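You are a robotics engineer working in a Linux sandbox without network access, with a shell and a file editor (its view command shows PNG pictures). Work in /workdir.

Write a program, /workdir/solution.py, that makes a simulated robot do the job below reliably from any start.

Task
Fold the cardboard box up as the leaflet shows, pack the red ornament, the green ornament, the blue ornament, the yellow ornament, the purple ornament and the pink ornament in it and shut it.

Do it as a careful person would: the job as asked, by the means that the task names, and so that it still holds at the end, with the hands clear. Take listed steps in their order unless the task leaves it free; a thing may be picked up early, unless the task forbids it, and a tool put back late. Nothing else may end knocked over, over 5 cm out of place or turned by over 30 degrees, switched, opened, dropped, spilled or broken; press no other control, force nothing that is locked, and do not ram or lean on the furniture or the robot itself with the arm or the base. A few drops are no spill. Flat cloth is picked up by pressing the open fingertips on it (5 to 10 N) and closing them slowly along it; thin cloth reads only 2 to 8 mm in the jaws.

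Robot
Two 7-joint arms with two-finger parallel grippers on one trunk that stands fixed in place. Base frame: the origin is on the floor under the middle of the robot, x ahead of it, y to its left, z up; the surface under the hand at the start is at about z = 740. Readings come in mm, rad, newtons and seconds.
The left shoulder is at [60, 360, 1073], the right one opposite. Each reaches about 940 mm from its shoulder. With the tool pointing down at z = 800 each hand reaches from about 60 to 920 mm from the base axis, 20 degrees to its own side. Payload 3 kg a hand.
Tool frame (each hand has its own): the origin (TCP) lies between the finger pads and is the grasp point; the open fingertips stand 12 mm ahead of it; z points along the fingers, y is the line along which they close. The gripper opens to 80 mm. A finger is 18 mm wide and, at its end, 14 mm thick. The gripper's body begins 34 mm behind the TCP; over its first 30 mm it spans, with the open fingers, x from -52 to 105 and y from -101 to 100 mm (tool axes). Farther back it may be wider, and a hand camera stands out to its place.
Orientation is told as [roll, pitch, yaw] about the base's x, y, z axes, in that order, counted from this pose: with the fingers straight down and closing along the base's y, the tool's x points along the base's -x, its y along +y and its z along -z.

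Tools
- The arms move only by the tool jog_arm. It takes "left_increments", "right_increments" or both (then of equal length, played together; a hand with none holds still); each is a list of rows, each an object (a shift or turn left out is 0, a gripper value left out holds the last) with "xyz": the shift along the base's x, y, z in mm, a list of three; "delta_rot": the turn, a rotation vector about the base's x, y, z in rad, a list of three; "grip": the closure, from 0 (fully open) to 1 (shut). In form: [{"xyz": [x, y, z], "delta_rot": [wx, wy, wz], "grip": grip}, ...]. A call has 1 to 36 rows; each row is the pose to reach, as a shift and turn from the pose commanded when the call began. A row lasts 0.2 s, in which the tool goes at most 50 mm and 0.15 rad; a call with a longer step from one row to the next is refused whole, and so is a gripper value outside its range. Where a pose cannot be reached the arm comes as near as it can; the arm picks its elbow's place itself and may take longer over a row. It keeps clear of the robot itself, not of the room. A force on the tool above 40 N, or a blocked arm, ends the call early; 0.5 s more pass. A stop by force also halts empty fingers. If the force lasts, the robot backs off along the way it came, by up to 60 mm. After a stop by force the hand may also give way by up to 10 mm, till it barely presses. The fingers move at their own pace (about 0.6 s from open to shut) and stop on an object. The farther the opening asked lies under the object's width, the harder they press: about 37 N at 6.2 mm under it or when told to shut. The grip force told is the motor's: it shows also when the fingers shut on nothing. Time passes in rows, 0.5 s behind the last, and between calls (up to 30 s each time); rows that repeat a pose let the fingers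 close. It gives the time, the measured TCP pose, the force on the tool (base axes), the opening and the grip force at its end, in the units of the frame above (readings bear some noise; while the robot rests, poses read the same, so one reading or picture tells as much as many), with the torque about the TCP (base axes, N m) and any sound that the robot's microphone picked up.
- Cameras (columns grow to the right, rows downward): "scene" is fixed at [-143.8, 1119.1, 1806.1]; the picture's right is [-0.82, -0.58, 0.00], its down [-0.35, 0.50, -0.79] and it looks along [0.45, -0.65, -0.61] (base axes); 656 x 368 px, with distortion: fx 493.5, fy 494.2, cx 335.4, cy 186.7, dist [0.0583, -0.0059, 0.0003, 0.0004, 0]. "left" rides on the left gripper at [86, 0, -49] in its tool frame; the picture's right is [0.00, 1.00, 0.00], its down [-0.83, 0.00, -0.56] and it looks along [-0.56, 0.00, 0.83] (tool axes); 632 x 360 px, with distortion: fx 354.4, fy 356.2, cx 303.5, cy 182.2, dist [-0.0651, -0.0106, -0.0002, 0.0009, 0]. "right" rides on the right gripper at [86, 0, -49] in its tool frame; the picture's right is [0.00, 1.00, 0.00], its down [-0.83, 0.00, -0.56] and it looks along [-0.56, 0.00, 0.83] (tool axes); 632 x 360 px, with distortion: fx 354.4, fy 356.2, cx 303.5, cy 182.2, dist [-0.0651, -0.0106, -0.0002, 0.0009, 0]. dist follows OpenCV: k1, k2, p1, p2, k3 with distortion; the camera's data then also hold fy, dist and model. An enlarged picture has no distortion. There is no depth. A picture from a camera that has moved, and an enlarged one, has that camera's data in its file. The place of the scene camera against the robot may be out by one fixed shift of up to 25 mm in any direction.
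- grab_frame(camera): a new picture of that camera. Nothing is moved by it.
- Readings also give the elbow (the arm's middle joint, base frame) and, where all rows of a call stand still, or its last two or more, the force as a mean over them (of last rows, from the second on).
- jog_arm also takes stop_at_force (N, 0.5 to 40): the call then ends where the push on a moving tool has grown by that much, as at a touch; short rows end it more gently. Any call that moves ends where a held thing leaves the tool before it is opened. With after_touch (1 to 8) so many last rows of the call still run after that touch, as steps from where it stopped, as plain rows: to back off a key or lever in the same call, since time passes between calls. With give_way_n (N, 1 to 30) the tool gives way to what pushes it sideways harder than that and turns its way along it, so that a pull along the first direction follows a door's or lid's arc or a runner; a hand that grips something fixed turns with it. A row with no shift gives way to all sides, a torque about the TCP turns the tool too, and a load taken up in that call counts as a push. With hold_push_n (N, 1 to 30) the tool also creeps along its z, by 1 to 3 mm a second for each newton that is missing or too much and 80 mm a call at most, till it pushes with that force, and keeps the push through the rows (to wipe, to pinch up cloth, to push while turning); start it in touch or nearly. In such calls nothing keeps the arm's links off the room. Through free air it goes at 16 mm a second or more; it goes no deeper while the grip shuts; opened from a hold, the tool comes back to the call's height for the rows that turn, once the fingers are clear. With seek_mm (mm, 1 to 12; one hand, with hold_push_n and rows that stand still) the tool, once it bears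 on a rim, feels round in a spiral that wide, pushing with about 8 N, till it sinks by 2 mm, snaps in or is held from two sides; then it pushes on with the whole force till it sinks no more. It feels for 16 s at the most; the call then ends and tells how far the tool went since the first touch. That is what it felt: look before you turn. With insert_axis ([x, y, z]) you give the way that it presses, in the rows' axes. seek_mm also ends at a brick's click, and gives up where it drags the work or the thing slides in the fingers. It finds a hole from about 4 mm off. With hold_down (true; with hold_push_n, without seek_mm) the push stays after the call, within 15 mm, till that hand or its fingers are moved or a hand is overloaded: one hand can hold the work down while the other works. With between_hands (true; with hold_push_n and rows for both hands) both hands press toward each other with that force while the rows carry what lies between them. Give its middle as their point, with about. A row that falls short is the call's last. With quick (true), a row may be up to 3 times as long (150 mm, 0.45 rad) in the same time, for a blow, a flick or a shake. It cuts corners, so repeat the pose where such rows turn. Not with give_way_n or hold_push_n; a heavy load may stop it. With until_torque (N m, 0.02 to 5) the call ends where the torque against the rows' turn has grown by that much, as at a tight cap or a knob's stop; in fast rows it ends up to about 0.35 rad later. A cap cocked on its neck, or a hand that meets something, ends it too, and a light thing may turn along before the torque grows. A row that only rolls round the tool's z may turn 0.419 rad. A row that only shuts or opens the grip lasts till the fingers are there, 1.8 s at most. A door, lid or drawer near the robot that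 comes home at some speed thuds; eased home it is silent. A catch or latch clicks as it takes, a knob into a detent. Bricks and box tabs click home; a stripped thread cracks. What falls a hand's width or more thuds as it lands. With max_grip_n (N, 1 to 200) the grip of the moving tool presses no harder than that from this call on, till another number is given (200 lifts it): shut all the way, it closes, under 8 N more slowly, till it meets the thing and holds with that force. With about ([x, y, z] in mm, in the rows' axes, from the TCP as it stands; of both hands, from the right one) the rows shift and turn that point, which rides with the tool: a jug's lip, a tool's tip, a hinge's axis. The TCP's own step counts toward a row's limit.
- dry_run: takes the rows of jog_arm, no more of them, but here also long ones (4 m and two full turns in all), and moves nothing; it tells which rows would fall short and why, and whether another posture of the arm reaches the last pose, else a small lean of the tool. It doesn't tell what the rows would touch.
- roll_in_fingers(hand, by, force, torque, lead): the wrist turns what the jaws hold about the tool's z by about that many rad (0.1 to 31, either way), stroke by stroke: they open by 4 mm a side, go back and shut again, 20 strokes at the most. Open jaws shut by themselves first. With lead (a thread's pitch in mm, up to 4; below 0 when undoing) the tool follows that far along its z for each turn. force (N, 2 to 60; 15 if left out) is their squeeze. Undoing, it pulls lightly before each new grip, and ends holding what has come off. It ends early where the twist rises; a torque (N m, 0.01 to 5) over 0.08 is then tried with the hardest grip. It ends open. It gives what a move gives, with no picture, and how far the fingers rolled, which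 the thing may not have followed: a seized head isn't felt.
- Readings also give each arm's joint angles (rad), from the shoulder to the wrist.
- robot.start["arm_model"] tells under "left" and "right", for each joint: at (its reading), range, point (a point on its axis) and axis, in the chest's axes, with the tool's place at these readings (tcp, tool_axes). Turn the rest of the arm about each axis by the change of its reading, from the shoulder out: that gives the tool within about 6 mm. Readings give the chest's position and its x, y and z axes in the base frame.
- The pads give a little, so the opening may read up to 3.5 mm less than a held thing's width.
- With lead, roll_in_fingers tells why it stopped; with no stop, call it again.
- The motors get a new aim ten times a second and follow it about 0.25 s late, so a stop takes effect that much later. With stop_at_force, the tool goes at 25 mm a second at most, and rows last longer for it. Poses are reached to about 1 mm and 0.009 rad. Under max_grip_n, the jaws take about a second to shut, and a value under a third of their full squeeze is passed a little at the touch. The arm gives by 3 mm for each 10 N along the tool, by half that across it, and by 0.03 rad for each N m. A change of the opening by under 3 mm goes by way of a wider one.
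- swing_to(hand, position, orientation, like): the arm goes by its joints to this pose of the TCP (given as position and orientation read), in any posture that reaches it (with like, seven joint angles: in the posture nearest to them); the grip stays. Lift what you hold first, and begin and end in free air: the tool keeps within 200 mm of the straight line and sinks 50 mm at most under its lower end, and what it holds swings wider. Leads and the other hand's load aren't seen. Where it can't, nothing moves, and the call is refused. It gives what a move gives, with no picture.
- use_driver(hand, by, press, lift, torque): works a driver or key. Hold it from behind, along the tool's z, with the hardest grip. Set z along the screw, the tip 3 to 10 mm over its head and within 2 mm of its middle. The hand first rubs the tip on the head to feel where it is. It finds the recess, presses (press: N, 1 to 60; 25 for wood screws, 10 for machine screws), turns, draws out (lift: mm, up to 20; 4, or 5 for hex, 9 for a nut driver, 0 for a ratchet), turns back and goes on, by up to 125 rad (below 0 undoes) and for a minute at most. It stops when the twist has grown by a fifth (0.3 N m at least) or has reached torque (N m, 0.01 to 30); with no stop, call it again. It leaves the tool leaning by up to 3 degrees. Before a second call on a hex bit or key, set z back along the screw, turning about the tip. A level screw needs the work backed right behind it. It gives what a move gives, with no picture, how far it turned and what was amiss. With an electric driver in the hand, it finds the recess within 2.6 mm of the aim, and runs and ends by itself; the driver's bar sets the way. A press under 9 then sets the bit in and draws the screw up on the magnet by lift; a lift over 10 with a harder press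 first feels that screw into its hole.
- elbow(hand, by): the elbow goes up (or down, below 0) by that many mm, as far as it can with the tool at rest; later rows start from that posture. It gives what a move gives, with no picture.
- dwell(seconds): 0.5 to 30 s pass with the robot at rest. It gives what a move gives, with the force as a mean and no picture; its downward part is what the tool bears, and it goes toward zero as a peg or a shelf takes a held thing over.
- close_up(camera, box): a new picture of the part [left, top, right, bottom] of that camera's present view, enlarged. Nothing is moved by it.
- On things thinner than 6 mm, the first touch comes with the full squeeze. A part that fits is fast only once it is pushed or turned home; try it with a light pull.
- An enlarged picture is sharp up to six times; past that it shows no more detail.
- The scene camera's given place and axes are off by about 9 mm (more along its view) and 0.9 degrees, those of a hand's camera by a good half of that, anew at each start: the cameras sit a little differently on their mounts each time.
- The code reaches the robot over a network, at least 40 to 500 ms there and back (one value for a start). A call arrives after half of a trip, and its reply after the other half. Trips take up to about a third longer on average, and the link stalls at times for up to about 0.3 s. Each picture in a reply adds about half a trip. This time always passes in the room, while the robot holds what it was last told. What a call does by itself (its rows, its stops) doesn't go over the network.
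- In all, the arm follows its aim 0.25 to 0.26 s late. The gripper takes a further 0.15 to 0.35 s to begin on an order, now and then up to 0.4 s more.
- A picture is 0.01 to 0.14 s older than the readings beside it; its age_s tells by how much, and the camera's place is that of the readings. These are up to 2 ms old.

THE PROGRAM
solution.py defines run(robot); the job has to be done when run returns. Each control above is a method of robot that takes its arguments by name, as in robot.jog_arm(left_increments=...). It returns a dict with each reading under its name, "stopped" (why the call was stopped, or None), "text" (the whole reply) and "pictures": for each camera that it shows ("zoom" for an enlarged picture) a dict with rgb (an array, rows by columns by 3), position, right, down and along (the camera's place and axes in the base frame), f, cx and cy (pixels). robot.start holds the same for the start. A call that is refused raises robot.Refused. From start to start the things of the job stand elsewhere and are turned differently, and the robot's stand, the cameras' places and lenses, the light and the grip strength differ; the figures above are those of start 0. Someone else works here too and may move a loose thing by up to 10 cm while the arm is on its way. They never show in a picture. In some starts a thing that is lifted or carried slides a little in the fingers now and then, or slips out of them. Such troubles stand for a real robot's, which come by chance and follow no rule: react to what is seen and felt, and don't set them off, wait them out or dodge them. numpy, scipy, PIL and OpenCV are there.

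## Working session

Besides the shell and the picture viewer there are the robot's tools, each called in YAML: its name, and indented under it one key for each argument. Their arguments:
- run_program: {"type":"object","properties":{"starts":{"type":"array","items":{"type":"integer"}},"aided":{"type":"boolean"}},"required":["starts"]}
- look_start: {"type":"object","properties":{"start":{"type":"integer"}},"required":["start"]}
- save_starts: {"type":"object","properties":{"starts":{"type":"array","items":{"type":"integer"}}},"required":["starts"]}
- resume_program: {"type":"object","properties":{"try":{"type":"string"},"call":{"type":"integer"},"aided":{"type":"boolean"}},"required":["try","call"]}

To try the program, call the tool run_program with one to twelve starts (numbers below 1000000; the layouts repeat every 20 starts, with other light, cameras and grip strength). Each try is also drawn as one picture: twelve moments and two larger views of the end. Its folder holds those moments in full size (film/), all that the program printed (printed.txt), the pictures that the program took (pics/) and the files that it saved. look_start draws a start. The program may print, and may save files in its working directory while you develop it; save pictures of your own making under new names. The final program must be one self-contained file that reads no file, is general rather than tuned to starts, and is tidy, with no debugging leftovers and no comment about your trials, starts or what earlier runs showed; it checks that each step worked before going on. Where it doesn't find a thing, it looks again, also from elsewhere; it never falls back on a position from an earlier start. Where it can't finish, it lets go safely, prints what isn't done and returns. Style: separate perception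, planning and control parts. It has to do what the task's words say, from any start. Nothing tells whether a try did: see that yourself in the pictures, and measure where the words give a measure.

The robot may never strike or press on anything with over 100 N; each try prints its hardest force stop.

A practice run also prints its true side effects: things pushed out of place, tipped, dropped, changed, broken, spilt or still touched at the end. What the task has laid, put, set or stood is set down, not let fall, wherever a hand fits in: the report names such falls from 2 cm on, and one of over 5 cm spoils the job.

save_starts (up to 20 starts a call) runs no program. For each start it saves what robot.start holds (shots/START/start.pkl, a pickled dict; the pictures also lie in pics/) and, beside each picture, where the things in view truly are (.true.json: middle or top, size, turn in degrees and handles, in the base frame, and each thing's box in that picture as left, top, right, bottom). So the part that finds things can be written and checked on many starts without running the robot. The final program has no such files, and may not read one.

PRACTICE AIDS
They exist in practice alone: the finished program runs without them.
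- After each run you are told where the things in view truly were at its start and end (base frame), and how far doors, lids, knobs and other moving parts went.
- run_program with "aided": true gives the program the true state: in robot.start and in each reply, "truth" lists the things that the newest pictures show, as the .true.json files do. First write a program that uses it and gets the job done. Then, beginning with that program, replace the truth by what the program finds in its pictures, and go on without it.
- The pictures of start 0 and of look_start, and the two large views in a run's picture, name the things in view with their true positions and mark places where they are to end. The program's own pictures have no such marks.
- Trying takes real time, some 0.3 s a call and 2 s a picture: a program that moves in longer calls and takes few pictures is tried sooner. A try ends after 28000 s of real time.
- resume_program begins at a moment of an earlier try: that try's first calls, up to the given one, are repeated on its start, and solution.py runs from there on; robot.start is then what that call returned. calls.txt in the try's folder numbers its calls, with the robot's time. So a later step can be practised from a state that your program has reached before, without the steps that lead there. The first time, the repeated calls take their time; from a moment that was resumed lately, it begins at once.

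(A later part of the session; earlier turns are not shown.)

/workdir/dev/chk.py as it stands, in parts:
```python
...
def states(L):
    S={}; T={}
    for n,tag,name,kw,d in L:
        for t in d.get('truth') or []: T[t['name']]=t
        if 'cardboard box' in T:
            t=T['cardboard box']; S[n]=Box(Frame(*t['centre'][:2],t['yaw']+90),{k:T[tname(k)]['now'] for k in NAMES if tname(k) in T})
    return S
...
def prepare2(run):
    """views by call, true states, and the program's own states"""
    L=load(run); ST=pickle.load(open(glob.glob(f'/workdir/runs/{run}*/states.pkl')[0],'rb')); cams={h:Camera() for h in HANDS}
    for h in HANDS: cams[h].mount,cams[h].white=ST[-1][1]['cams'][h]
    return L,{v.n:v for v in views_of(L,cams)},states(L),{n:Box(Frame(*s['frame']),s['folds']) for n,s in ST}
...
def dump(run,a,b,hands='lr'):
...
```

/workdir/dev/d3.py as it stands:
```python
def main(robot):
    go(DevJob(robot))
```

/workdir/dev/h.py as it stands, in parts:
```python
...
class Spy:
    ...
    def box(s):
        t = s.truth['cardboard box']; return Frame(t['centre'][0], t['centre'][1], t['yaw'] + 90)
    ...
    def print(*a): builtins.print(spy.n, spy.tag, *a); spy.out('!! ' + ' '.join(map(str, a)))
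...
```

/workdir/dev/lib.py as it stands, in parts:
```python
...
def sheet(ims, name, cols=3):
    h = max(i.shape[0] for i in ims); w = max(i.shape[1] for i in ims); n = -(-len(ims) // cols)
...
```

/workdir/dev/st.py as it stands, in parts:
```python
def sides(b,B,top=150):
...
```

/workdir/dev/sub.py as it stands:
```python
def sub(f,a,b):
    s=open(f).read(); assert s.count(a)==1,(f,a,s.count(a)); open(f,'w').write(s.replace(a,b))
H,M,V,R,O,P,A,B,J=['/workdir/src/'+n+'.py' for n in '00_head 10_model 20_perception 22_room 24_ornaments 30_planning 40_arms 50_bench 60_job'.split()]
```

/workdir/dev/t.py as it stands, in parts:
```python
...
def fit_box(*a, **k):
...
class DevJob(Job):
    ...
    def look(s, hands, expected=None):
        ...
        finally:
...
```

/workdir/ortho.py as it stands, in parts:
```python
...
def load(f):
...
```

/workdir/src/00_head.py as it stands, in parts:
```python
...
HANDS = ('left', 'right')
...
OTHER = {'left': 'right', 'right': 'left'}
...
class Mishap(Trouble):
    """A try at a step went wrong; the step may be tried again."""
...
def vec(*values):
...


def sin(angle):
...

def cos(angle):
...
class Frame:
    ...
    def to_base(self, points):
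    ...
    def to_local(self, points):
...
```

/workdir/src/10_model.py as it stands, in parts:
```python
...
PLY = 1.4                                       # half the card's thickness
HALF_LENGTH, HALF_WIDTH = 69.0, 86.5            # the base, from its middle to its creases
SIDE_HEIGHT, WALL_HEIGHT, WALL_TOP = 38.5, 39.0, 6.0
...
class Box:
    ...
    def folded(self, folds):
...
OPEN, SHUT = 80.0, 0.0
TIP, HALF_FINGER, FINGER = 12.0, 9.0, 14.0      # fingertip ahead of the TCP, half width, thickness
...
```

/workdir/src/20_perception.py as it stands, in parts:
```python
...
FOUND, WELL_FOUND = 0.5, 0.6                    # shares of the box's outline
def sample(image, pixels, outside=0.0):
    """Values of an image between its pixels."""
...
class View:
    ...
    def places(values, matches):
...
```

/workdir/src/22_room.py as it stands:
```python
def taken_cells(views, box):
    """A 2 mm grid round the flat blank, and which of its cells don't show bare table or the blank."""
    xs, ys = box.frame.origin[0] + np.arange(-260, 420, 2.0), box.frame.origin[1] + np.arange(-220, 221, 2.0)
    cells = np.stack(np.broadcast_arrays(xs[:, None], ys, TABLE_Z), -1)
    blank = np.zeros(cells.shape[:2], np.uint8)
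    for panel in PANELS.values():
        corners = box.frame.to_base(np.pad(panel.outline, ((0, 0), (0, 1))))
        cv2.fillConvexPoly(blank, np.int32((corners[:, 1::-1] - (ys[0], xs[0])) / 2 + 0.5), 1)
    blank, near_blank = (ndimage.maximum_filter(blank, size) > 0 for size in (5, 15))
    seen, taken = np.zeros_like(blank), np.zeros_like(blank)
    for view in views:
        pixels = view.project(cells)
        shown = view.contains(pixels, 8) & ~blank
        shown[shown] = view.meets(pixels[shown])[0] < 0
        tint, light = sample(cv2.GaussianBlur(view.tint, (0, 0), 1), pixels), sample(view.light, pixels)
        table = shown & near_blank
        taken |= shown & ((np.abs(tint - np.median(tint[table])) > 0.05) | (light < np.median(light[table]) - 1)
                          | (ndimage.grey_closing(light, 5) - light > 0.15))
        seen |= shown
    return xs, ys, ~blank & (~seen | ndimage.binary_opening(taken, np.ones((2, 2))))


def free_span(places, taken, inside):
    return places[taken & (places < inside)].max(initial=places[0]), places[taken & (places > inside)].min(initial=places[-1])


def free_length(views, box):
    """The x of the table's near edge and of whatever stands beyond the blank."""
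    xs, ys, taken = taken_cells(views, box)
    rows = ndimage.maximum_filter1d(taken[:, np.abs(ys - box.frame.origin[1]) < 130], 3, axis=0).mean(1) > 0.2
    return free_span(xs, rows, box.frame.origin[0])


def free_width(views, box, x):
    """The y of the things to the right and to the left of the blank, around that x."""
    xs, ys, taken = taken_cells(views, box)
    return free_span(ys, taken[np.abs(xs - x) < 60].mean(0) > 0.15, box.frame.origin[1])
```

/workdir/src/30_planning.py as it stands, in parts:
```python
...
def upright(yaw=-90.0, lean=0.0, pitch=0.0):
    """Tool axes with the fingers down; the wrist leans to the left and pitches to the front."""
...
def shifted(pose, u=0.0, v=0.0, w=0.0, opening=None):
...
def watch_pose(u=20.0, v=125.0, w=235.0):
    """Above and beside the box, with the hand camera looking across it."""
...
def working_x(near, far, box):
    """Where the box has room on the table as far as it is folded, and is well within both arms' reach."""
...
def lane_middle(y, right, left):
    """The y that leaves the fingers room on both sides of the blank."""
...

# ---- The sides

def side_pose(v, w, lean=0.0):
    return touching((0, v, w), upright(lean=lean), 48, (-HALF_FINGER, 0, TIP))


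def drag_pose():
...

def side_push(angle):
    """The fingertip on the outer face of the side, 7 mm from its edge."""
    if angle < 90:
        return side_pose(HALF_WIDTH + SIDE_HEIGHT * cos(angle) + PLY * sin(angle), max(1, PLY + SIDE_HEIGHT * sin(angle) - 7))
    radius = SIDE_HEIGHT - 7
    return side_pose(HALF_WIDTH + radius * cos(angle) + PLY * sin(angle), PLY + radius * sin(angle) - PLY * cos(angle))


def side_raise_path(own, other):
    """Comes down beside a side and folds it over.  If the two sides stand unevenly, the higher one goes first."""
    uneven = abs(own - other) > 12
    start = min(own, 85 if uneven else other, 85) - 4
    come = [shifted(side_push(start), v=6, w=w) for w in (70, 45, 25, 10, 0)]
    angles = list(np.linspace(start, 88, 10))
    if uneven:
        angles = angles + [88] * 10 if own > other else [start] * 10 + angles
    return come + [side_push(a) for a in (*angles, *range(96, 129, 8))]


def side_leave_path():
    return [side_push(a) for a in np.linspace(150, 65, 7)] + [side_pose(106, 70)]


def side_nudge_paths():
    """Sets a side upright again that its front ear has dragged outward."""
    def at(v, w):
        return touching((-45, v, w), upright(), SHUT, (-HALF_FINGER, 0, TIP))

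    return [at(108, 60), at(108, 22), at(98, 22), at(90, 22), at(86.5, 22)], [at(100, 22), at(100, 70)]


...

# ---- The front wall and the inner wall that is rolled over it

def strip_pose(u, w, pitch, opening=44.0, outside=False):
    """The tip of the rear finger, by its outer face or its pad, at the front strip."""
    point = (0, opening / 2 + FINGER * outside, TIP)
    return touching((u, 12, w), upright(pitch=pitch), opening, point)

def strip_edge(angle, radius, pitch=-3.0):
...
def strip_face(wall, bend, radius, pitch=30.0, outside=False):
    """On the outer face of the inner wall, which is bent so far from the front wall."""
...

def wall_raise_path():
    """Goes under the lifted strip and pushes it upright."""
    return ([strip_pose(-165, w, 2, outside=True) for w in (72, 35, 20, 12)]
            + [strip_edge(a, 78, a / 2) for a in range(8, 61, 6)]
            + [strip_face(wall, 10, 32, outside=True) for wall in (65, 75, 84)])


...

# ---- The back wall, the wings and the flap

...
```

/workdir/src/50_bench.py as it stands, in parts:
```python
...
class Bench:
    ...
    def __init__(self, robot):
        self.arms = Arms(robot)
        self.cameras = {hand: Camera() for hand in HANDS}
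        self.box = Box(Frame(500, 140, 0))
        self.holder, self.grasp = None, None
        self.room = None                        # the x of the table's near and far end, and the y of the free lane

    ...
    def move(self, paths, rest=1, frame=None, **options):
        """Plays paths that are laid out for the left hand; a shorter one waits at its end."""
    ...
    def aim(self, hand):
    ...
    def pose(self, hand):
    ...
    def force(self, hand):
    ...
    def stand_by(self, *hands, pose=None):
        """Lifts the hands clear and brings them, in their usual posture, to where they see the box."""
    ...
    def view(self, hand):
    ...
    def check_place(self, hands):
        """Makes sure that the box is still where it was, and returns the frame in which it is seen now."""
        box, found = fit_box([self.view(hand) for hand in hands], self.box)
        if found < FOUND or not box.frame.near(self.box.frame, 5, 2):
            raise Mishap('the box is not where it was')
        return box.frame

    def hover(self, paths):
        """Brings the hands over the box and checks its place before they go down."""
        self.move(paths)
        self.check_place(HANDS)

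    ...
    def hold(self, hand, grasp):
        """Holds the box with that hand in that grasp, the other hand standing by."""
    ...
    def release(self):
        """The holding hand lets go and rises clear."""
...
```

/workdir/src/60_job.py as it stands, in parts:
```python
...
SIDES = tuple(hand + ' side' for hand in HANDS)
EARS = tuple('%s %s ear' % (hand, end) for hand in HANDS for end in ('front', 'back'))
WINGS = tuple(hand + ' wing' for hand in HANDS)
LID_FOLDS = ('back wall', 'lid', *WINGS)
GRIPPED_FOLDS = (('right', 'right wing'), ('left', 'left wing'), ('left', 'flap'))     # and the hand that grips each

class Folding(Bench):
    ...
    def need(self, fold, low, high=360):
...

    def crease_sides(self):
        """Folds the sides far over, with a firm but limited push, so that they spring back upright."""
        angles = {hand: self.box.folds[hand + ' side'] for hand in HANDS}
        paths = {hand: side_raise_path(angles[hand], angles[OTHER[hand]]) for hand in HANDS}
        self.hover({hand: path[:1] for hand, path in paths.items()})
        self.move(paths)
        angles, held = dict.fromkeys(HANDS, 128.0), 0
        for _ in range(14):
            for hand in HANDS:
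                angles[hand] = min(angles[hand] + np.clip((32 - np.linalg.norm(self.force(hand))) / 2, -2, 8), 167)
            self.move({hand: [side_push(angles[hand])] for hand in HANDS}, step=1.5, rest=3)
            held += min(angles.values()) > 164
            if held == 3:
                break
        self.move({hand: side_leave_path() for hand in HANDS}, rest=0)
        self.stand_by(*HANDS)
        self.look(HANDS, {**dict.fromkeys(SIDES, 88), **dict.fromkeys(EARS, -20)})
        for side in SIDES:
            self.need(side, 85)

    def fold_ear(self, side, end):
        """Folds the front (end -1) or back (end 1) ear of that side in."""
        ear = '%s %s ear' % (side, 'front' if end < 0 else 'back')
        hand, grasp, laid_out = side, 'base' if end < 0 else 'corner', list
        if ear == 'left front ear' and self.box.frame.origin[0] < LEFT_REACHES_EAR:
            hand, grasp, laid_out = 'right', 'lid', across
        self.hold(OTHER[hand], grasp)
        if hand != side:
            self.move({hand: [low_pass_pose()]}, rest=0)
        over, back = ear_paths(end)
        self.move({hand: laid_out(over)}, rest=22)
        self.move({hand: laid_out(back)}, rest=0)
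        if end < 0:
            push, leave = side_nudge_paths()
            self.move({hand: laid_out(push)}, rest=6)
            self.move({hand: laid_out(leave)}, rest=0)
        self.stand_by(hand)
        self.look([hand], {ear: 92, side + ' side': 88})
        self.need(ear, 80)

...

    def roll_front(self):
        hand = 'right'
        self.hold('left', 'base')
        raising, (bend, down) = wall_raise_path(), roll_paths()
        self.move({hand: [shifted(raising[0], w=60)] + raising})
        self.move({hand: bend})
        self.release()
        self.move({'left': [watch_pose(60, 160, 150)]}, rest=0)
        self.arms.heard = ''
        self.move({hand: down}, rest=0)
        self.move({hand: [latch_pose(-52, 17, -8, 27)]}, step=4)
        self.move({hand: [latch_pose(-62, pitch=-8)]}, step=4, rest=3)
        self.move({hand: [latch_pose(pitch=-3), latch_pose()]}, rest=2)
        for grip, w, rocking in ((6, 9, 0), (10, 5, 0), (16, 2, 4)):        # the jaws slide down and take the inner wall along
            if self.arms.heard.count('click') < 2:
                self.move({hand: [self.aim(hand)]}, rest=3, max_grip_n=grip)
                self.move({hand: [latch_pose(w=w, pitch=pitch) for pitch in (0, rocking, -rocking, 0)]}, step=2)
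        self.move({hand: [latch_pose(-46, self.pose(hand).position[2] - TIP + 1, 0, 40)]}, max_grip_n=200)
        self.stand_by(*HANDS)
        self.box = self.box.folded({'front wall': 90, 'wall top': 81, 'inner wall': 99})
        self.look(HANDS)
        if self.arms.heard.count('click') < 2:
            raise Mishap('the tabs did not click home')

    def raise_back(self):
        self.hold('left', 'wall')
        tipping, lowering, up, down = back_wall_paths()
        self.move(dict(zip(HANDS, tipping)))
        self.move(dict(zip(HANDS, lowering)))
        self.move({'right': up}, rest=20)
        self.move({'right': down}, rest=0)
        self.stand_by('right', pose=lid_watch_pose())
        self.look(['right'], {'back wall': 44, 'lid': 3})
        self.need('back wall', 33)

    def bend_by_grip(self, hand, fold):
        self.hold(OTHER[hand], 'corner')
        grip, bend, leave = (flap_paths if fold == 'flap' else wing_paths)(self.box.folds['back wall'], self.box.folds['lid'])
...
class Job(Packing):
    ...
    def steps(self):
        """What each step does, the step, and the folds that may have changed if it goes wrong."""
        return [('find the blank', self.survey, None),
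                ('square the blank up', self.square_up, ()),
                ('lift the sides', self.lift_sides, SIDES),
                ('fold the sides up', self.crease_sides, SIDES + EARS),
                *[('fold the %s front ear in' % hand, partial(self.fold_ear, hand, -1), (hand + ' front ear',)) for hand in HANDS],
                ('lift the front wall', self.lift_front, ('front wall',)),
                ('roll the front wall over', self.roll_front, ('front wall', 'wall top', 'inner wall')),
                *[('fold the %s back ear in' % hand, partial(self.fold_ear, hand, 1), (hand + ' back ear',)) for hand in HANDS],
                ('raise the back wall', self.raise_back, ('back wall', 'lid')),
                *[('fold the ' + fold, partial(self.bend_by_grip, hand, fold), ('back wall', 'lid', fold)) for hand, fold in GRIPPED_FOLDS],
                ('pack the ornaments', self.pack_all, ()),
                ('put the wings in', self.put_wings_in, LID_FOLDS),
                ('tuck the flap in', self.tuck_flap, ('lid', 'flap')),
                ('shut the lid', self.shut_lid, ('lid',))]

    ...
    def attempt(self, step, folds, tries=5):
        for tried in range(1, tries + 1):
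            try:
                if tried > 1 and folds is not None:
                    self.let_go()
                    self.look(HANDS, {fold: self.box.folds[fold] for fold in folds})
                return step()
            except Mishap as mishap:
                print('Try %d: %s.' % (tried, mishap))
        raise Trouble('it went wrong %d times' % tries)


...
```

View /workdir/m.png

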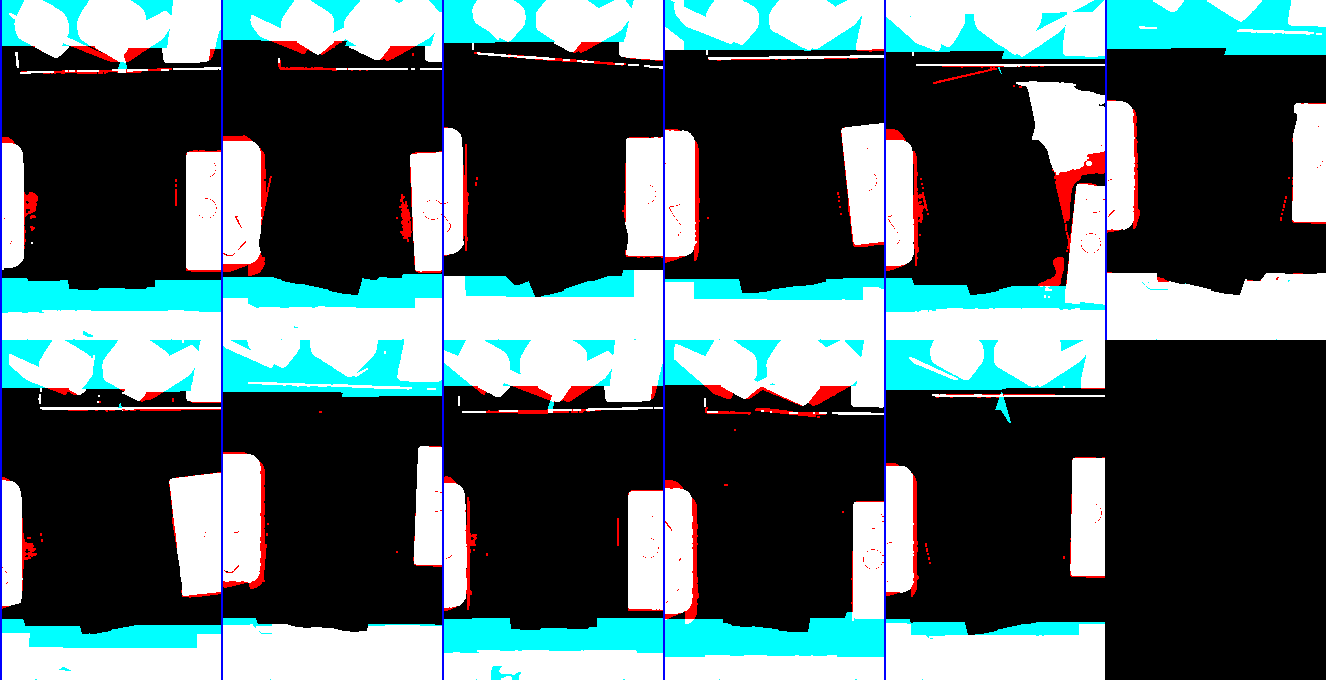

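```bash
cd /workdir; cat src/24_ornaments.py; sed -n '/== pack_all/,$p' runs/076_start21/dev.txt | cut -c1-190 | head -70
```

```text
# ---- The ornaments: wooden discs with a coloured face inside a pale rim

COLOURS = {'red': (0.85, -0.6), 'green': (0.03, 0.62), 'blue': (-0.5, -0.1), 'yellow': (1.0, 0.6),
           'purple': (-0.1, -0.56), 'pink': (0.3, -0.38)}
PLAIN = ((0, 0), (0.25, 0.06), (0.45, 0.08), (0.7, 0.12), (1.0, 0.14))      # white, pale wood and card
FACE_RADIUS = 18.0


def fit_face(view, colour, centre):
    """Fits a level circle to the face's outline.  Returns its centre and the share of the outline that fits.

    Only from near by does the circle's size tell its height.
    """
    ring = vec(*[(cos(a), sin(a), 0) for a in range(0, 360, 6)])
    contrast = vec(*COLOURS[colour]) - PLAIN[1]
    strength = ((view.chroma - PLAIN[1]) @ contrast / (contrast @ contrast)).astype(np.float32)
    height, found = centre[2], 0.0
    slack = 12 if np.linalg.norm(centre - view.place) < 190 else 0.01
    for reach in (7, 3):
        radii = FACE_RADIUS + np.arange(-reach, reach, 0.25)
        pixels = view.project(centre + radii[:, None] * ring[:, None])
        values = np.clip(sample(strength, pixels, np.nan), 0, 1)
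        fall = np.nan_to_num(values[:, :-6] - values[:, 6:]) * np.linspace(1, 1.3, len(radii) - 6)
        edge = pixels[np.arange(len(ring)), fall.argmax(1) + 3][fall.max(1) > 0.35]
        if len(edge) < 12:
            return centre, 0.0

        def misses(c):
            return np.append(np.linalg.norm(view.at_height(edge, c[2]) - c, axis=1) - FACE_RADIUS, (c[2] - height) / slack)

        fit = least_squares(misses, centre, loss='cauchy', f_scale=0.4)
        centre, found = fit.x, np.sum(np.abs(fit.fun[:-1]) < 1.2) / len(ring)
    return centre, found


def round_patches(view, mask, z):
    """The middles of the mask's patches that would be as big as an ornament's face at that height."""
    closed = cv2.morphologyEx(mask, cv2.MORPH_CLOSE, np.ones((3, 3)))
    for contour in cv2.findContours(closed, cv2.RETR_EXTERNAL, cv2.CHAIN_APPROX_SIMPLE)[0]:
        hull = cv2.convexHull(contour)[:, 0]
        outline = view.at_height(hull.astype(float), z)[:, :2].astype(np.float32)
        middle, radius = cv2.minEnclosingCircle(outline)
        if len(hull) > 4 and 14 < radius < 26 and cv2.contourArea(outline) > 550:
            if mask[cv2.fillConvexPoly(np.zeros_like(mask), hull, 1) > 0].mean() > 0.45:
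                yield vec(*middle, z)


def find_ornaments(view, level):
    """The middle of each coloured face in the view; they are expected about that high above the table."""
    shades = vec(*COLOURS.values(), *PLAIN).astype(np.float32)
    nearest = np.sum((view.chroma[..., None, :] - shades) ** 2, -1).argmin(-1)
    faces = {}
    for index, colour in enumerate(COLOURS):
        mask = ((nearest == index) & (view.light > 3.1)).astype(np.uint8)
        fits = [fit_face(view, colour, middle) for middle in round_patches(view, mask, TABLE_Z + level)]
        face, found = max(fits, key=lambda fit: fit[1], default=(None, 0))
        if found > 0.45:
            faces[colour] = face
    return faces
== pack_all
207  341s look lr  found 0.94 err [-0.3  0.1] -0.2
212 orn red [ 0.6  0.8 -0. ] gre [-0.9  2.1 -0. ] blu [ 0.1 -0.1 -0. ] yel [-0.7  1.1 -0. ] pur [-0.3 -0.2 -0. ] pin [-155.8   69.3   -0. ] | 
214 orn red [-0.8  1.6  1.2] gre [-1.6  3.   1.8] blu [-0.   1.8 -0.3] yel [-2.1  2.2  0.9]
220  361s check found 0.94 err [-0.  -0.3] -0.0
224 orn red [-0.4  1.5  1.1]
226 orn gre [-1.   1.8  1.1] yel [-0.8  1.8  0. ]
232  380s check found 0.95 err [-0.9 -0.3] -0.1
236 orn red [-1.2  1.8  1.5] gre [-0.8  1.1  1. ]
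238 orn blu [-0.2  1.7  0.1] yel [-1.7  2.8  2. ] pur [-0.6  1.1  0.1] pin [-2.6  1.9  1.2]
244  400s check found 0.91 err [-0.8 -0.4] -0.2
248 orn red [0.8 1.1 1.2] gre [1.  0.3 1.2] blu [0.9 1.1 0.6] pur [ 2.3 -5.1 -3.2]
250 orn yel [-1.2  1.2  1.4] pin [-2.4  0.8  1.1]
256  420s check found 0.92 err [-1.4 -0.3] 0.0
260 orn red [-2.   1.   1.1] gre [-1.6  0.3  1. ] yel [-1.5  0.6  0.9]
262 orn pur [-0.6  1.1  0.7] pin [-2.   2.4  2.2]
  # 266 stopped in row 13 (right hand): the held thing left the tool; the commanded pose is now the measured one
269  440s check found 0.96 err [ 0.2 -0.5] -0.2
!! Try 1: the purple ornament slipped out of the fingers.
276  448s look lr  found 0.94 err [-0.4 -0.1] -0.2
281  451s look lr  found 0.92 err [-0.5 -0.3] -0.2
286 orn pin [-0.9  0.7  0. ]
289 orn red [-2.  -0.5  3. ] gre [-0.6 -0.9  3. ] blu [-1.4 -0.1  3. ] yel [-1.  -1.1  3. ]
292 orn red [-2.  -2.3  3. ] gre [-0.2 -2.4  3. ] blu [-0.9 -1.9  3. ] pin [-35.1 253.2  -0. ]
295 orn blu [-4.  -4.3  3. ]
298 orn pin [-0.6  1.1 -0. ]
301 orn pin [-0.4  0.5 -0. ]
304 orn red [-4.3 -0.7  3. ] gre [-3.2 -1.3  3. ] blu [-3.5 -0.7  3. ] yel [-3.1 -1.5  3. ] pur [ 1.1  4.1 -7. ]
306 orn pin [-1.3  0.8  1.3]
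312  495s check found 0.85 err [-0.1 -0.6] 0.1
!! Try 2: something is in the way, 17 mm above the ornament's place.
324  515s look lr  found 0.94 err [-0.3  0.1] -0.2
329  518s look lr  found 0.95 err [-0.5 -0. ] -0.2
334 orn pin [-0.9  0.4  0. ]
336 orn pin [-1.5  0.5  1.4]
  # 340 stopped in row 8 (right hand): the held thing left the tool; the commanded pose is now the measured one
343  538s check found 0.85 err [-0.1 -0.3] -0.1
!! Try 3: the pink ornament slipped out of the fingers.
350  548s look lr  found 0.94 err [-0.5 -0. ] -0.2
355  551s look lr  found 0.93 err [-0.4 -0. ] -0.2
360 orn pin [-1.1  1.2  0. ]
362 orn pin [-1.5  1.5  1.3]
368  570s check found 0.85 err [-0.4 -0.3] 0.0
!! Try 4: something is in the way, 16 mm above the ornament's place.
380  589s look lr  found 0.93 err [-0.3 -0.5] -0.1
385  592s look lr  found 0.92 err [-0.3 -0.5] -0.1
390 orn pin [-0.9  0.7  0. ]
392 orn pin [-1.3  0.8  1.6]
398  614s check found 0.85 err [-0.5 -0.6] -0.0
!! Try 5: something is in the way, 16 mm above the ornament's place.
!! TROUBLE it went wrong 5 times
```

```bash
cd /workdir; cat > /tmp/a.py <<'E'
exec(open('/workdir/dev/chk.py').read())
L,Vs,S,ST=prepare2('076_start21')
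for n in (260,267,268,289,304,311):
    if n in Vs: print(n,{k[:3]:np.round(S[n].frame.to_local(vec(*t['centre']))).tolist() for k,t in Vs[n].truth.items() if 'ornament' in k})
print([t for k,t in Vs[304].truth.items() if 'purple' in k])
dump('076_start21',263,266,'r'); dump('076_start21',307,317,'r')
print({k:np.round(v) for k,v in [s for n,s in pickle.load(open('/workdir/runs/076_start21/states.pkl','rb')) if n<=312][-1]['packed'].items()})
sheet([np.uint8(Vs[n].rgb) for n in (260,268,289,304)],cols=2)
E
timeout 200 python3 /tmp/a.py | cut -c1-330 | sed 's/ [a-z]\{1,3\}-\?[0-9]\+\b//g'
```

```text
260 {'red': [1.0, -9.0, 11.0], 'gre': [37.0, 20.0, 11.0], 'blu': [36.0, -37.0, 11.0], 'yel': [5.0, 53.0, 11.0], 'pur': [32.0, -188.0, 14.0], 'pin': [36.0, -264.0, 14.0]}
268 {'red': [2.0, -8.0, 11.0], 'gre': [37.0, 20.0, 11.0], 'blu': [36.0, -37.0, 11.0], 'yel': [5.0, 53.0, 11.0], 'pur': [-29.0, -15.0, 21.0], 'pin': [36.0, -264.0, 14.0]}
289 {'red': [2.0, -8.0, 11.0], 'gre': [37.0, 20.0, 11.0], 'blu': [36.0, -37.0, 11.0], 'yel': [5.0, 53.0, 11.0], 'pur': [-29.0, -15.0, 21.0], 'pin': [36.0, -264.0, 14.0]}
304 {'red': [2.0, -8.0, 11.0], 'gre': [37.0, 20.0, 11.0], 'blu': [36.0, -37.0, 11.0], 'yel': [5.0, 53.0, 11.0], 'pur': [-29.0, -15.0, 21.0], 'pin': [36.0, -264.0, 14.0]}
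311 {'red': [2.0, -8.0, 11.0], 'gre': [37.0, 20.0, 11.0], 'blu': [36.0, -37.0, 11.0], 'yel': [5.0, 53.0, 11.0], 'pur': [-29.0, -15.0, 21.0], 'pin': [-5.0, -9.0, 57.0]}
[{'name': 'purple ornament', 'centre': [467.0, 94.0, 761.0], 'size': [42.0, 42.0, 16.0], 'yaw': -66.0, 'tilt': 34, 'foot_top_z': [741.0, 781.0]}]
263 jog  | r [  31.9 -187.    38.6].0 F[-1  0 -1] 
264 jog  | r [  30.6 -187.    13.6].0 F[0 0 0] 
265 jog  | r [  30.6 -187.    13.7].1 F[0 1 0] 
266 jog  | r [-31.7  26.6  58.6].5 F[0 1 0] stopped in row 13 (right hand): the held thing lef
307 jog  | r [  34.1 -262.2   40.1].0 F[ 0 -1  0] 
308 jog  | r [  34.4 -263.4   14.4].0 F[ 1 -1  1] 
309 jog  | r [  34.4 -263.4   14.5].5 F[ 1  0 -1] 
310 jog  | r [-4.9 -8.4 57. ].5 F[0 1 0] 
313 jog  | r [-2.2 -8.4 43. ].5 F[0 0 0] stopped in row 6 (right hand): the force on the to
314 jog  | r [  36.5 -262.8   57.4].5 F[0 0 0] 
315 jog  | r [  36.5 -263.4   14.5].5 F[0 0 0] stopped in row 15 (right hand): the force on the t
316 jog  | r [  36.  -263.7   14.2].9 F[0 0 0] 
317 jog  | r [  36.6 -264.8   62.9].9 F[0 0 0] 
{'red': array([-2., -8., 22.]), 'green': array([34., 19., 22.]), 'blue': array([ 33., -37.,  22.]), 'yellow': array([ 2., 52., 22.]), 'purple': array([-27., -11.,  22.])}
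```

View /workdir/m.png

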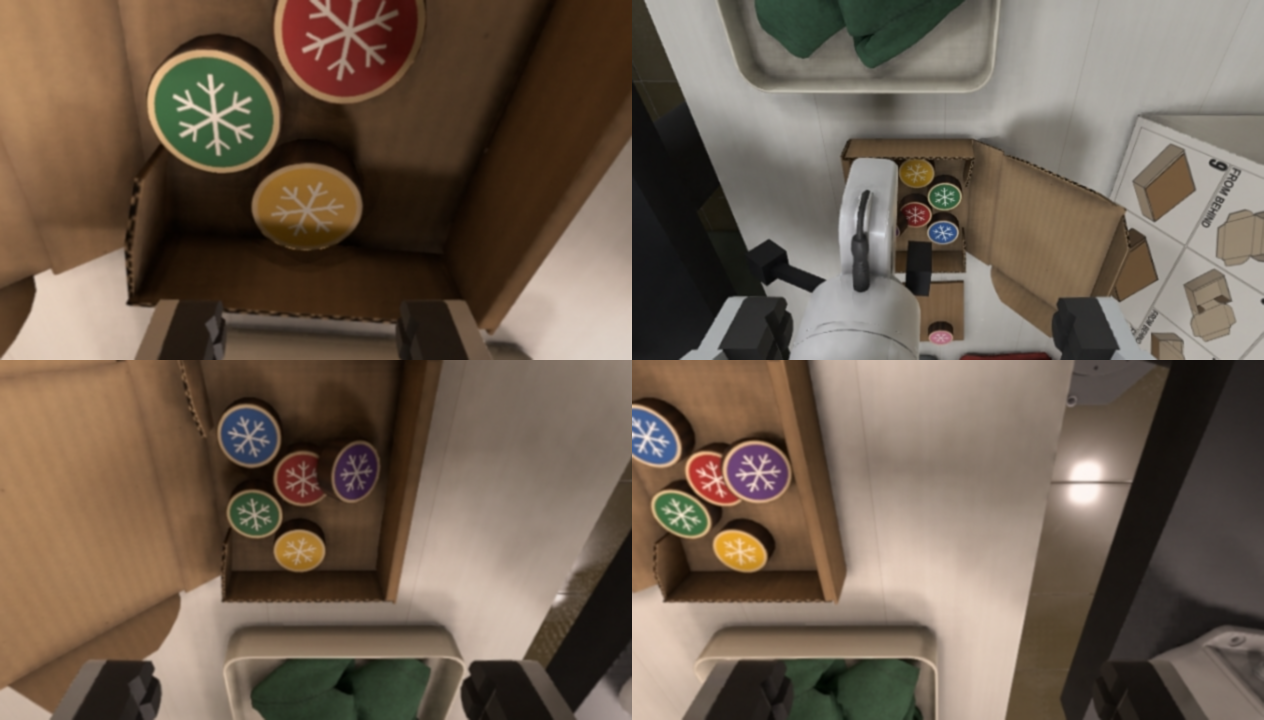

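```bash
cd /workdir; cat > /tmp/e.py <<'E'
exec(open('/workdir/dev/sub.py').read())
import re
def between(F,a,b,new):
    s=open(F).read(); i=s.index(a); j=s.index(b,i); open(F,'w').write(s[:i]+new+s[j:])
# --- sides
between(P,'def side_push(angle):','def side_nudge_paths','''def side_push(angle):
    """The fingertip on the outer face of the side, 7 mm from its edge.  Up to upright it squeezes a little."""
    if angle < 90:
        return side_pose(HALF_WIDTH + SIDE_HEIGHT * cos(angle) + PLY * sin(angle) - SQUEEZE,
                         max(1, PLY + SIDE_HEIGHT * sin(angle) - 7))
    radius = SIDE_HEIGHT - 7
    return side_pose(HALF_WIDTH + radius * cos(angle) + PLY * sin(angle), PLY + radius * sin(angle) - PLY * cos(angle))


def side_stop():
    """The finger's face against the foot of the upright side."""
    return side_pose(HALF_WIDTH + PLY - SQUEEZE, 8)


def side_paths(angle):
    """Comes down beside a side that stands at that angle and meets its edge; then raises it upright."""
    start = min(angle, 85) - 2
    come = [shifted(side_push(start), v=10, w=w) for w in (70, 45, 25, 10, 4, 0)]
    meet = [shifted(side_push(start), v=v) for v in (6, 4, 2, 0, 0)]
    return come + meet, [side_push(a) for a in np.linspace(start, 89, math.ceil((89 - start) / 7) + 1)]


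def side_leave_paths():
    """The pusher's and the stop's way off the sides."""
    back = [side_push(a) for a in np.linspace(150, 65, 7)]
    return back + [side_pose(106, 70)], [side_stop()] * len(back) + [side_pose(124, 8), side_pose(124, 70)]


''')
sub(P,'''# ---- The sides

''','''# ---- The sides

SQUEEZE = 2.5                                   # the arms give by about this much when they push on a side


''')
between(J,'    def crease_sides(self):','    def fold_ear','''    def crease_side(self, hand):
        """Folds that side far over, with a firm but limited push, so that it springs back upright.

        The other hand first raises the other side and backs it at its foot, so that the blank cannot slide away.
        """
        other = OTHER[hand]
        (come, up), (come_other, up_other) = (side_paths(self.box.folds[side + ' side']) for side in (hand, other))
        self.hover({hand: come[:1], other: come_other[:1]})
        self.move({hand: come, other: come_other}, rest=0)
        self.move({hand: up[:1], other: up_other + [shifted(side_stop(), w=w) for w in (16, 8, 0)]}, rest=0)
        self.move({hand: up + [side_push(a) for a in range(96, 129, 8)], other: [side_stop()]})
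        angle, held = 128.0, 0
        for _ in range(14):
            angle = min(angle + np.clip((32 - np.linalg.norm(self.force(hand))) / 2, -2, 8), 167)
            self.move({hand: [side_push(angle)], other: [side_stop()]}, step=1.5, rest=3)
            held += angle > 164
            if held == 3:
                break
        self.move(dict(zip((hand, other), side_leave_paths())), rest=0)
        self.stand_by(*HANDS)
        self.look(HANDS, {hand + ' side': 88, other + ' side': max(self.box.folds[other + ' side'], 45),
                          **dict.fromkeys(EARS[hand], -20)})
        self.need(hand + ' side', 85)

''')
sub(J,"""EARS = tuple('%s %s ear' % (hand, end) for hand in HANDS for end in ('front', 'back'))""","""EARS = {hand: (hand + ' front ear', hand + ' back ear') for hand in HANDS}""")
sub(J,"""                ('fold the sides up', self.crease_sides, SIDES + EARS),""","""                *[('fold the %s side up' % hand, partial(self.crease_side, hand), SIDES + EARS[hand]) for hand in HANDS],""")
# --- front wall
between(P,'def wall_raise_path():','# ---- The back wall, the wings','''def wall_roll_path(wall, bend):
    """Goes under the lifted strip, pushes it upright and bends the inner wall over the ears.

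    A strip that has curled up in an earlier try is pushed from above instead.
    """
    over = [strip_face(*at) for at in ((91, 64, 29), (91, 68, 30), (91, 68, 30), (88, 76, 30), (88, 84, 30), (88, 92, 30),
                                       (88, 92, 30), (88, 98, 30), (88, 104, 30), (88, 104, 30), (88, 113, 30, 27),
                                       (88, 122, 30, 23)) if at[1] >= min(bend, 104)]
    if bend > 50:
        first = strip_face(wall, min(bend, 104), 26)
        return [shifted(first, u=-15, w=20)] + [strip_face(a, min(bend, 104), 27) for a in np.linspace(wall, 84, 5)] + over
    return ([strip_pose(-165, w, 2, outside=True) for w in (72, 35, 20, 12)]
            + [strip_edge(a, 78, a / 2) for a in range(8, 61, 6)]
            + [strip_face(*at, outside=True) for at in ((65, 10, 32), (75, 10, 32), *[(84, 10, 32)] * 3, (90, 18, 32),
                                                        *[(91, 30, 32)] * 2, (91, 45, 34), *[(91, 58, 38)] * 2)]
            + over)


def inner_wall_path():
    """With the front pad behind the front wall, the rear fingertip swings the inner wall down to the floor."""
    return ([strip_face(88, 122, 30, 23)._replace(opening=LATCH_OPENING)] * 2
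            + [strip_pose(*at, LATCH_OPENING) for at in ((-44, 21, 11), (-43.5, 17.5, 0), (-43.5, 17.5, 0))])


def latch_paths(w):
    """The fingertip low on the inner wall; then jaws that shut slightly upward, so that the tabs slide over the floor."""
    return [strip_pose(-47.5, w, -8, LATCH_OPENING)], [latch_pose(-62, w + 0.5, -8)]


def latch_pose(u=-66.0, w=13.0, pitch=0.0, opening=SHUT):
    return strip_pose(u, w, pitch, opening)


''')
sub(P,'''rolled over it

''','''rolled over it

LATCH_OPENING = 28.0


''')
between(J,'    def roll_front(self):','    def raise_back','''    def roll_front(self):
        hand, folds = 'right', self.box.folds
        self.hold('left', 'base')
        path = wall_roll_path(folds['front wall'], folds['wall top'] + folds['inner wall'])
        self.move({hand: [shifted(path[0], w=60)] + path})
        self.box = self.box.folded(CURLED)
        self.release()
        self.move({'left': [watch_pose(60, 160, 150)]}, rest=0)
        self.arms.heard = ''
        self.clamp_inner_wall(hand)
        self.press_tabs_home(hand)
        self.stand_by(*HANDS)
        self.box = self.box.folded(LATCHED)
        self.look(HANDS)

    def clamp_inner_wall(self, hand):
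        """Shuts the jaws on both walls, which brings the tabs over their slots."""
        self.move({hand: inner_wall_path()}, rest=0)
        for w in (12.5, 10, 8):
            for path in latch_paths(w):
                self.move({hand: path}, step=4, rest=2)
            if self.pose(hand).opening < 13:
                self.move({hand: [latch_pose(pitch=-3), latch_pose()]}, rest=2)
                return
        raise Mishap('the tabs are stuck on the floor')

    def press_tabs_home(self, hand):
        """The jaws slide down the front wall and take the inner wall along, harder each time."""
        for grip, w, rocking in ((6, 7, 0), (10, 3, 0), (16, 1, 4)):
            if self.arms.heard.count('click') < 2:
                self.move({hand: [self.aim(hand)]}, rest=3, max_grip_n=grip)
                self.move({hand: [latch_pose(w=w, pitch=pitch) for pitch in (0, rocking, -rocking, 0)]}, step=2)
        self.move({hand: [latch_pose(-46, self.pose(hand).position[2] - TIP + 1, 0, 40)]}, max_grip_n=200)
        if self.arms.heard.count('click') < 2:
            raise Mishap('the tabs did not click home')

''')
sub(J,"""GRIPPED_FOLDS =""","""CURLED = {'front wall': 50, 'wall top': 57, 'inner wall': 33}       # how the front strip springs back unless it is latched
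LATCHED = {'front wall': 90, 'wall top': 81, 'inner wall': 99}
GRIPPED_FOLDS =""")
sub(J,"""self.roll_front, ('front wall', 'wall top', 'inner wall'))""","""self.roll_front, ('front wall', 'wall top'))""")
# --- room
between(R,'        tint, light =','        seen |= shown','''        tint, light = sample(cv2.GaussianBlur(view.tint, (0, 0), 1), pixels), sample(view.light, pixels)
        table, apart = shown & near_blank, shown & ~near_blank
        tinted = np.abs(tint - np.median(tint[table]))
        step = (ndimage.maximum_filter(np.where(apart, tint, -np.inf), 5)     # unlike a thing, a tinted light has no rim
                - ndimage.minimum_filter(np.where(apart, tint, np.inf), 5))
        taken |= shown & ((tinted > 0.25) | (np.minimum(tinted, step) > 0.05) | (light < np.median(light[table]) - 1)
                          | (ndimage.grey_closing(light, 5) - light > 0.15))
''')
between(R,'def free_span','def free_length','''def free_span(places, taken, low, high):
    """The nearest taken places below low and above high."""
    return places[taken & (places < low)].max(initial=places[0]), places[taken & (places > high)].min(initial=places[-1])


''')
sub(R,"return free_span(xs, rows, box.frame.origin[0])","return free_span(xs, rows, box.frame.origin[0], box.frame.to_base(250 * U)[0])")
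sub(R,"return free_span(ys, taken[np.abs(xs - x) < 60].mean(0) > 0.15, box.frame.origin[1])","y = box.frame.origin[1]\n    return free_span(ys, taken[np.abs(xs - x) < 60].mean(0) > 0.15, y - 90, y + 90)")
E
python3 /tmp/e.py && timeout 500 python3 /tmp/a.py >/dev/null; cat > /tmp/a.py <<'E'
exec(open('/workdir/dev/chk.py').read())
ims=[]
for run in ['076_start%d'%k for k in (20,21,22,24,25,26,27,28)]+['070_start%d'%k for k in (0,3,9,2)]:
    L,Vs,S,ST=prepare2(run)
    vs=[Vs[n] for n in sorted(Vs)[:5]]; b=S[8]
    xs,ys,t=taken_cells(vs,b); t2=taken_cells(vs[1:3],b)[2]
    near,far=free_length(vs,b); x=working_x(near,far,b); r,l=free_width(vs[1:3],b,x)
    print(run,np.round(b.frame.origin[:2]),round(b.frame.angle),'near %.0f far %.0f x %.0f right %.0f left %.0f y %.0f'%(near,far,x,r,l,lane_middle(b.frame.origin[1],r,l)))
    ims.append(np.dstack([np.uint8(t[::-1,::-1]*255),np.uint8(t2[::-1,::-1]*255),np.uint8(t2[::-1,::-1]*255)]))
    ims[-1][:,:2]=(0,0,255)
sheet(ims,cols=6,scale=.8)
E
timeout 500 python3 /tmp/a.py
```

```text
076_start20 [513. 139.] 1 near 313 far 785 x 495 right -13 left 313 y 147
076_start21 [458. 119.] -12 near 264 far 736 x 459 right -43 left 261 y 109
076_start22 [386. 134.] 18 near 212 far 678 x 401 right -14 left 314 y 146
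076_start24 [391. 154.] 8 near 213 far 689 x 412 right 8 left 312 y 160
076_start25 [609. 150.] 13 near 413 far 893 x 583 right -4 left 312 y 154
076_start26 [388. 148.] -13 near 252 far 740 x 463 right -8 left 312 y 152
076_start27 [459. 135.] 10 near 263 far 735 x 458 right 3 left 313 y 158
076_start28 [412. 119.] -5 near 260 far 734 x 457 right -47 left 261 y 107
070_start0 [513. 139.] 1 near 313 far 785 x 495 right -13 left 311 y 147
070_start3 [524. 150.] -6 near 314 far 792 x 495 right -10 left 312 y 150
070_start9 [432. 150.] 12 near 262 far 736 x 459 right -4 left 314 y 155
070_start2 [386. 134.] 18 near 214 far 678 x 401 right -12 left 314 y 148
```

View /workdir/m.png

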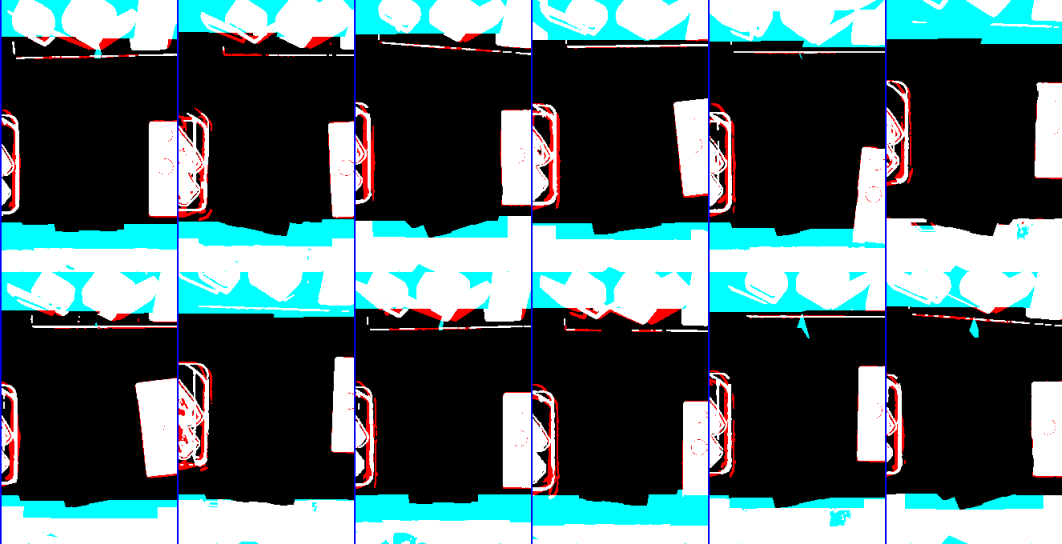

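```bash
cd /workdir; cat > /tmp/e.py <<'E'
exec(open('/workdir/dev/sub.py').read())
sub(B,'''        """Makes sure that the box is still where it was, and returns the frame in which it is seen now."""
        box, found = fit_box([self.view(hand) for hand in hands], self.box)
        if found < FOUND or not box.frame.near(self.box.frame, 5, 2):
            raise Mishap('the box is not where it was')
        return box.frame
''','''        """Makes sure that the box is still where it was, and returns the frame in which it is seen now."""
        box, found = fit_box([self.view(hand) for hand in hands], self.box)
        if found > FOUND and box.frame.near(self.box.frame, 5, 2):
            return box.frame
        doubted, self.doubted = self.doubted, None
        if doubted and doubted.near(self.box.frame, 3, 1.5):        # a better look has borne the place out since
            return self.box.frame
        self.doubted = self.box.frame
        raise Mishap('the box is not where it was')
''')
sub(B,'''        self.room = None ''','''        self.doubted = None                     # the place of the box that a check from near by has called in question
        self.room = None ''')
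sub(J,'''        for tried in range(1, tries + 1):
''','''        self.doubted = None
        for tried in range(1, tries + 1):
''')
E
python3 /tmp/e.py; cat >> dev/sub.py <<'E'
def between(F,a,b,new):
    s=open(F).read(); i=s.index(a); j=s.index(b,i); open(F,'w').write(s[:i]+new+s[j:])
E
./mk2 dev/t.py dev/d3.py; cat dev/fake.py | head -30
```

```text
"""offline kinematic stand-in (dev only)"""
exec(open('/workdir/dev/off.py').read()); exec(open('/workdir/dev/kin.py').read())
ST=pickle.load(open('/workdir/shots/0/start.pkl','rb'))
class Fake:
    class Refused(Exception): pass
    def __init__(s):
        s.start=ST; s.q={h:np.array(ST[h+'_joint angles']) for h in HANDS}; s.cmd={h:rpose(ST,h) for h in HANDS}; s.t=0; s.tag=''; s.worst={}; s.trace=[]; s.boxes=[]; s.calls=0
    def note(s,h,err):
        a=ARM[h]; m=np.minimum(s.q[h]-a.lo,a.hi-s.q[h]); k=m.argmin(); w=s.worst.setdefault((s.tag,h[0]),[9,0,0])
        if m[k]<w[0]: w[:2]=round(float(m[k]),2),int(k+1)
        w[2]=max(w[2],round(float(err)*1000,1))
    def reading(s,text='',stopped=None):
        r={'clock':s.t,'text':text+'\nheard: click, click','stopped':stopped}
        for h in HANDS:
            c=s.cmd[h]; r[h+'_position']=list(c.position); r[h+'_orientation']=list(Rotation.from_matrix(c.axes@TOOL_DOWN.T).as_euler('xyz')); r[h+'_opening']=max(c.opening,5); r[h+'_wrist_force']=[0,0,0]
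        return r
    def jog_arm(s,left_increments=None,right_increments=None,**o):
        base=dict(s.cmd); R={'left':left_increments,'right':right_increments}; R={h:r for h,r in R.items() if r}; s.calls+=1
        for k in range(len(next(iter(R.values())))):
            for h,rows in R.items():
                r=rows[k]; p=Pose(base[h].position+r['xyz'],Rotation.from_rotvec(r['delta_rot']).as_matrix()@base[h].axes,80*(1-r['grip']))
                assert np.linalg.norm(p.position-s.cmd[h].position)<=50 and np.linalg.norm(rotation_between(p,s.cmd[h]))<=.15
                s.cmd[h]=p; s.q[h],e=ARM[h].step(s.q[h],p.position,p.axes); s.note(h,e)
            s.t+=.2; s.trace.append((s.tag,dict(s.cmd),dict(s.q))); s.boxes.append(s.job.box)
        s.t+=.8
        return s.reading('as much as was asked','touch') if 'stop_at_force' in o and not (o['stop_at_force']==4 and s.tag.startswith('pack')) else s.reading()
    def swing_to(s,hand,position,orientation,like):
        p=Pose(vec(*position),Rotation.from_euler('xyz',orientation).as_matrix()@TOOL_DOWN,s.cmd[hand].opening)
        s.q[hand],e=ARM[hand].step(np.array(like,float),p.position,p.axes,it=40); s.cmd[hand]=p; s.note(hand,e); s.t+=1.8; s.calls+=1
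        return s.reading()
```

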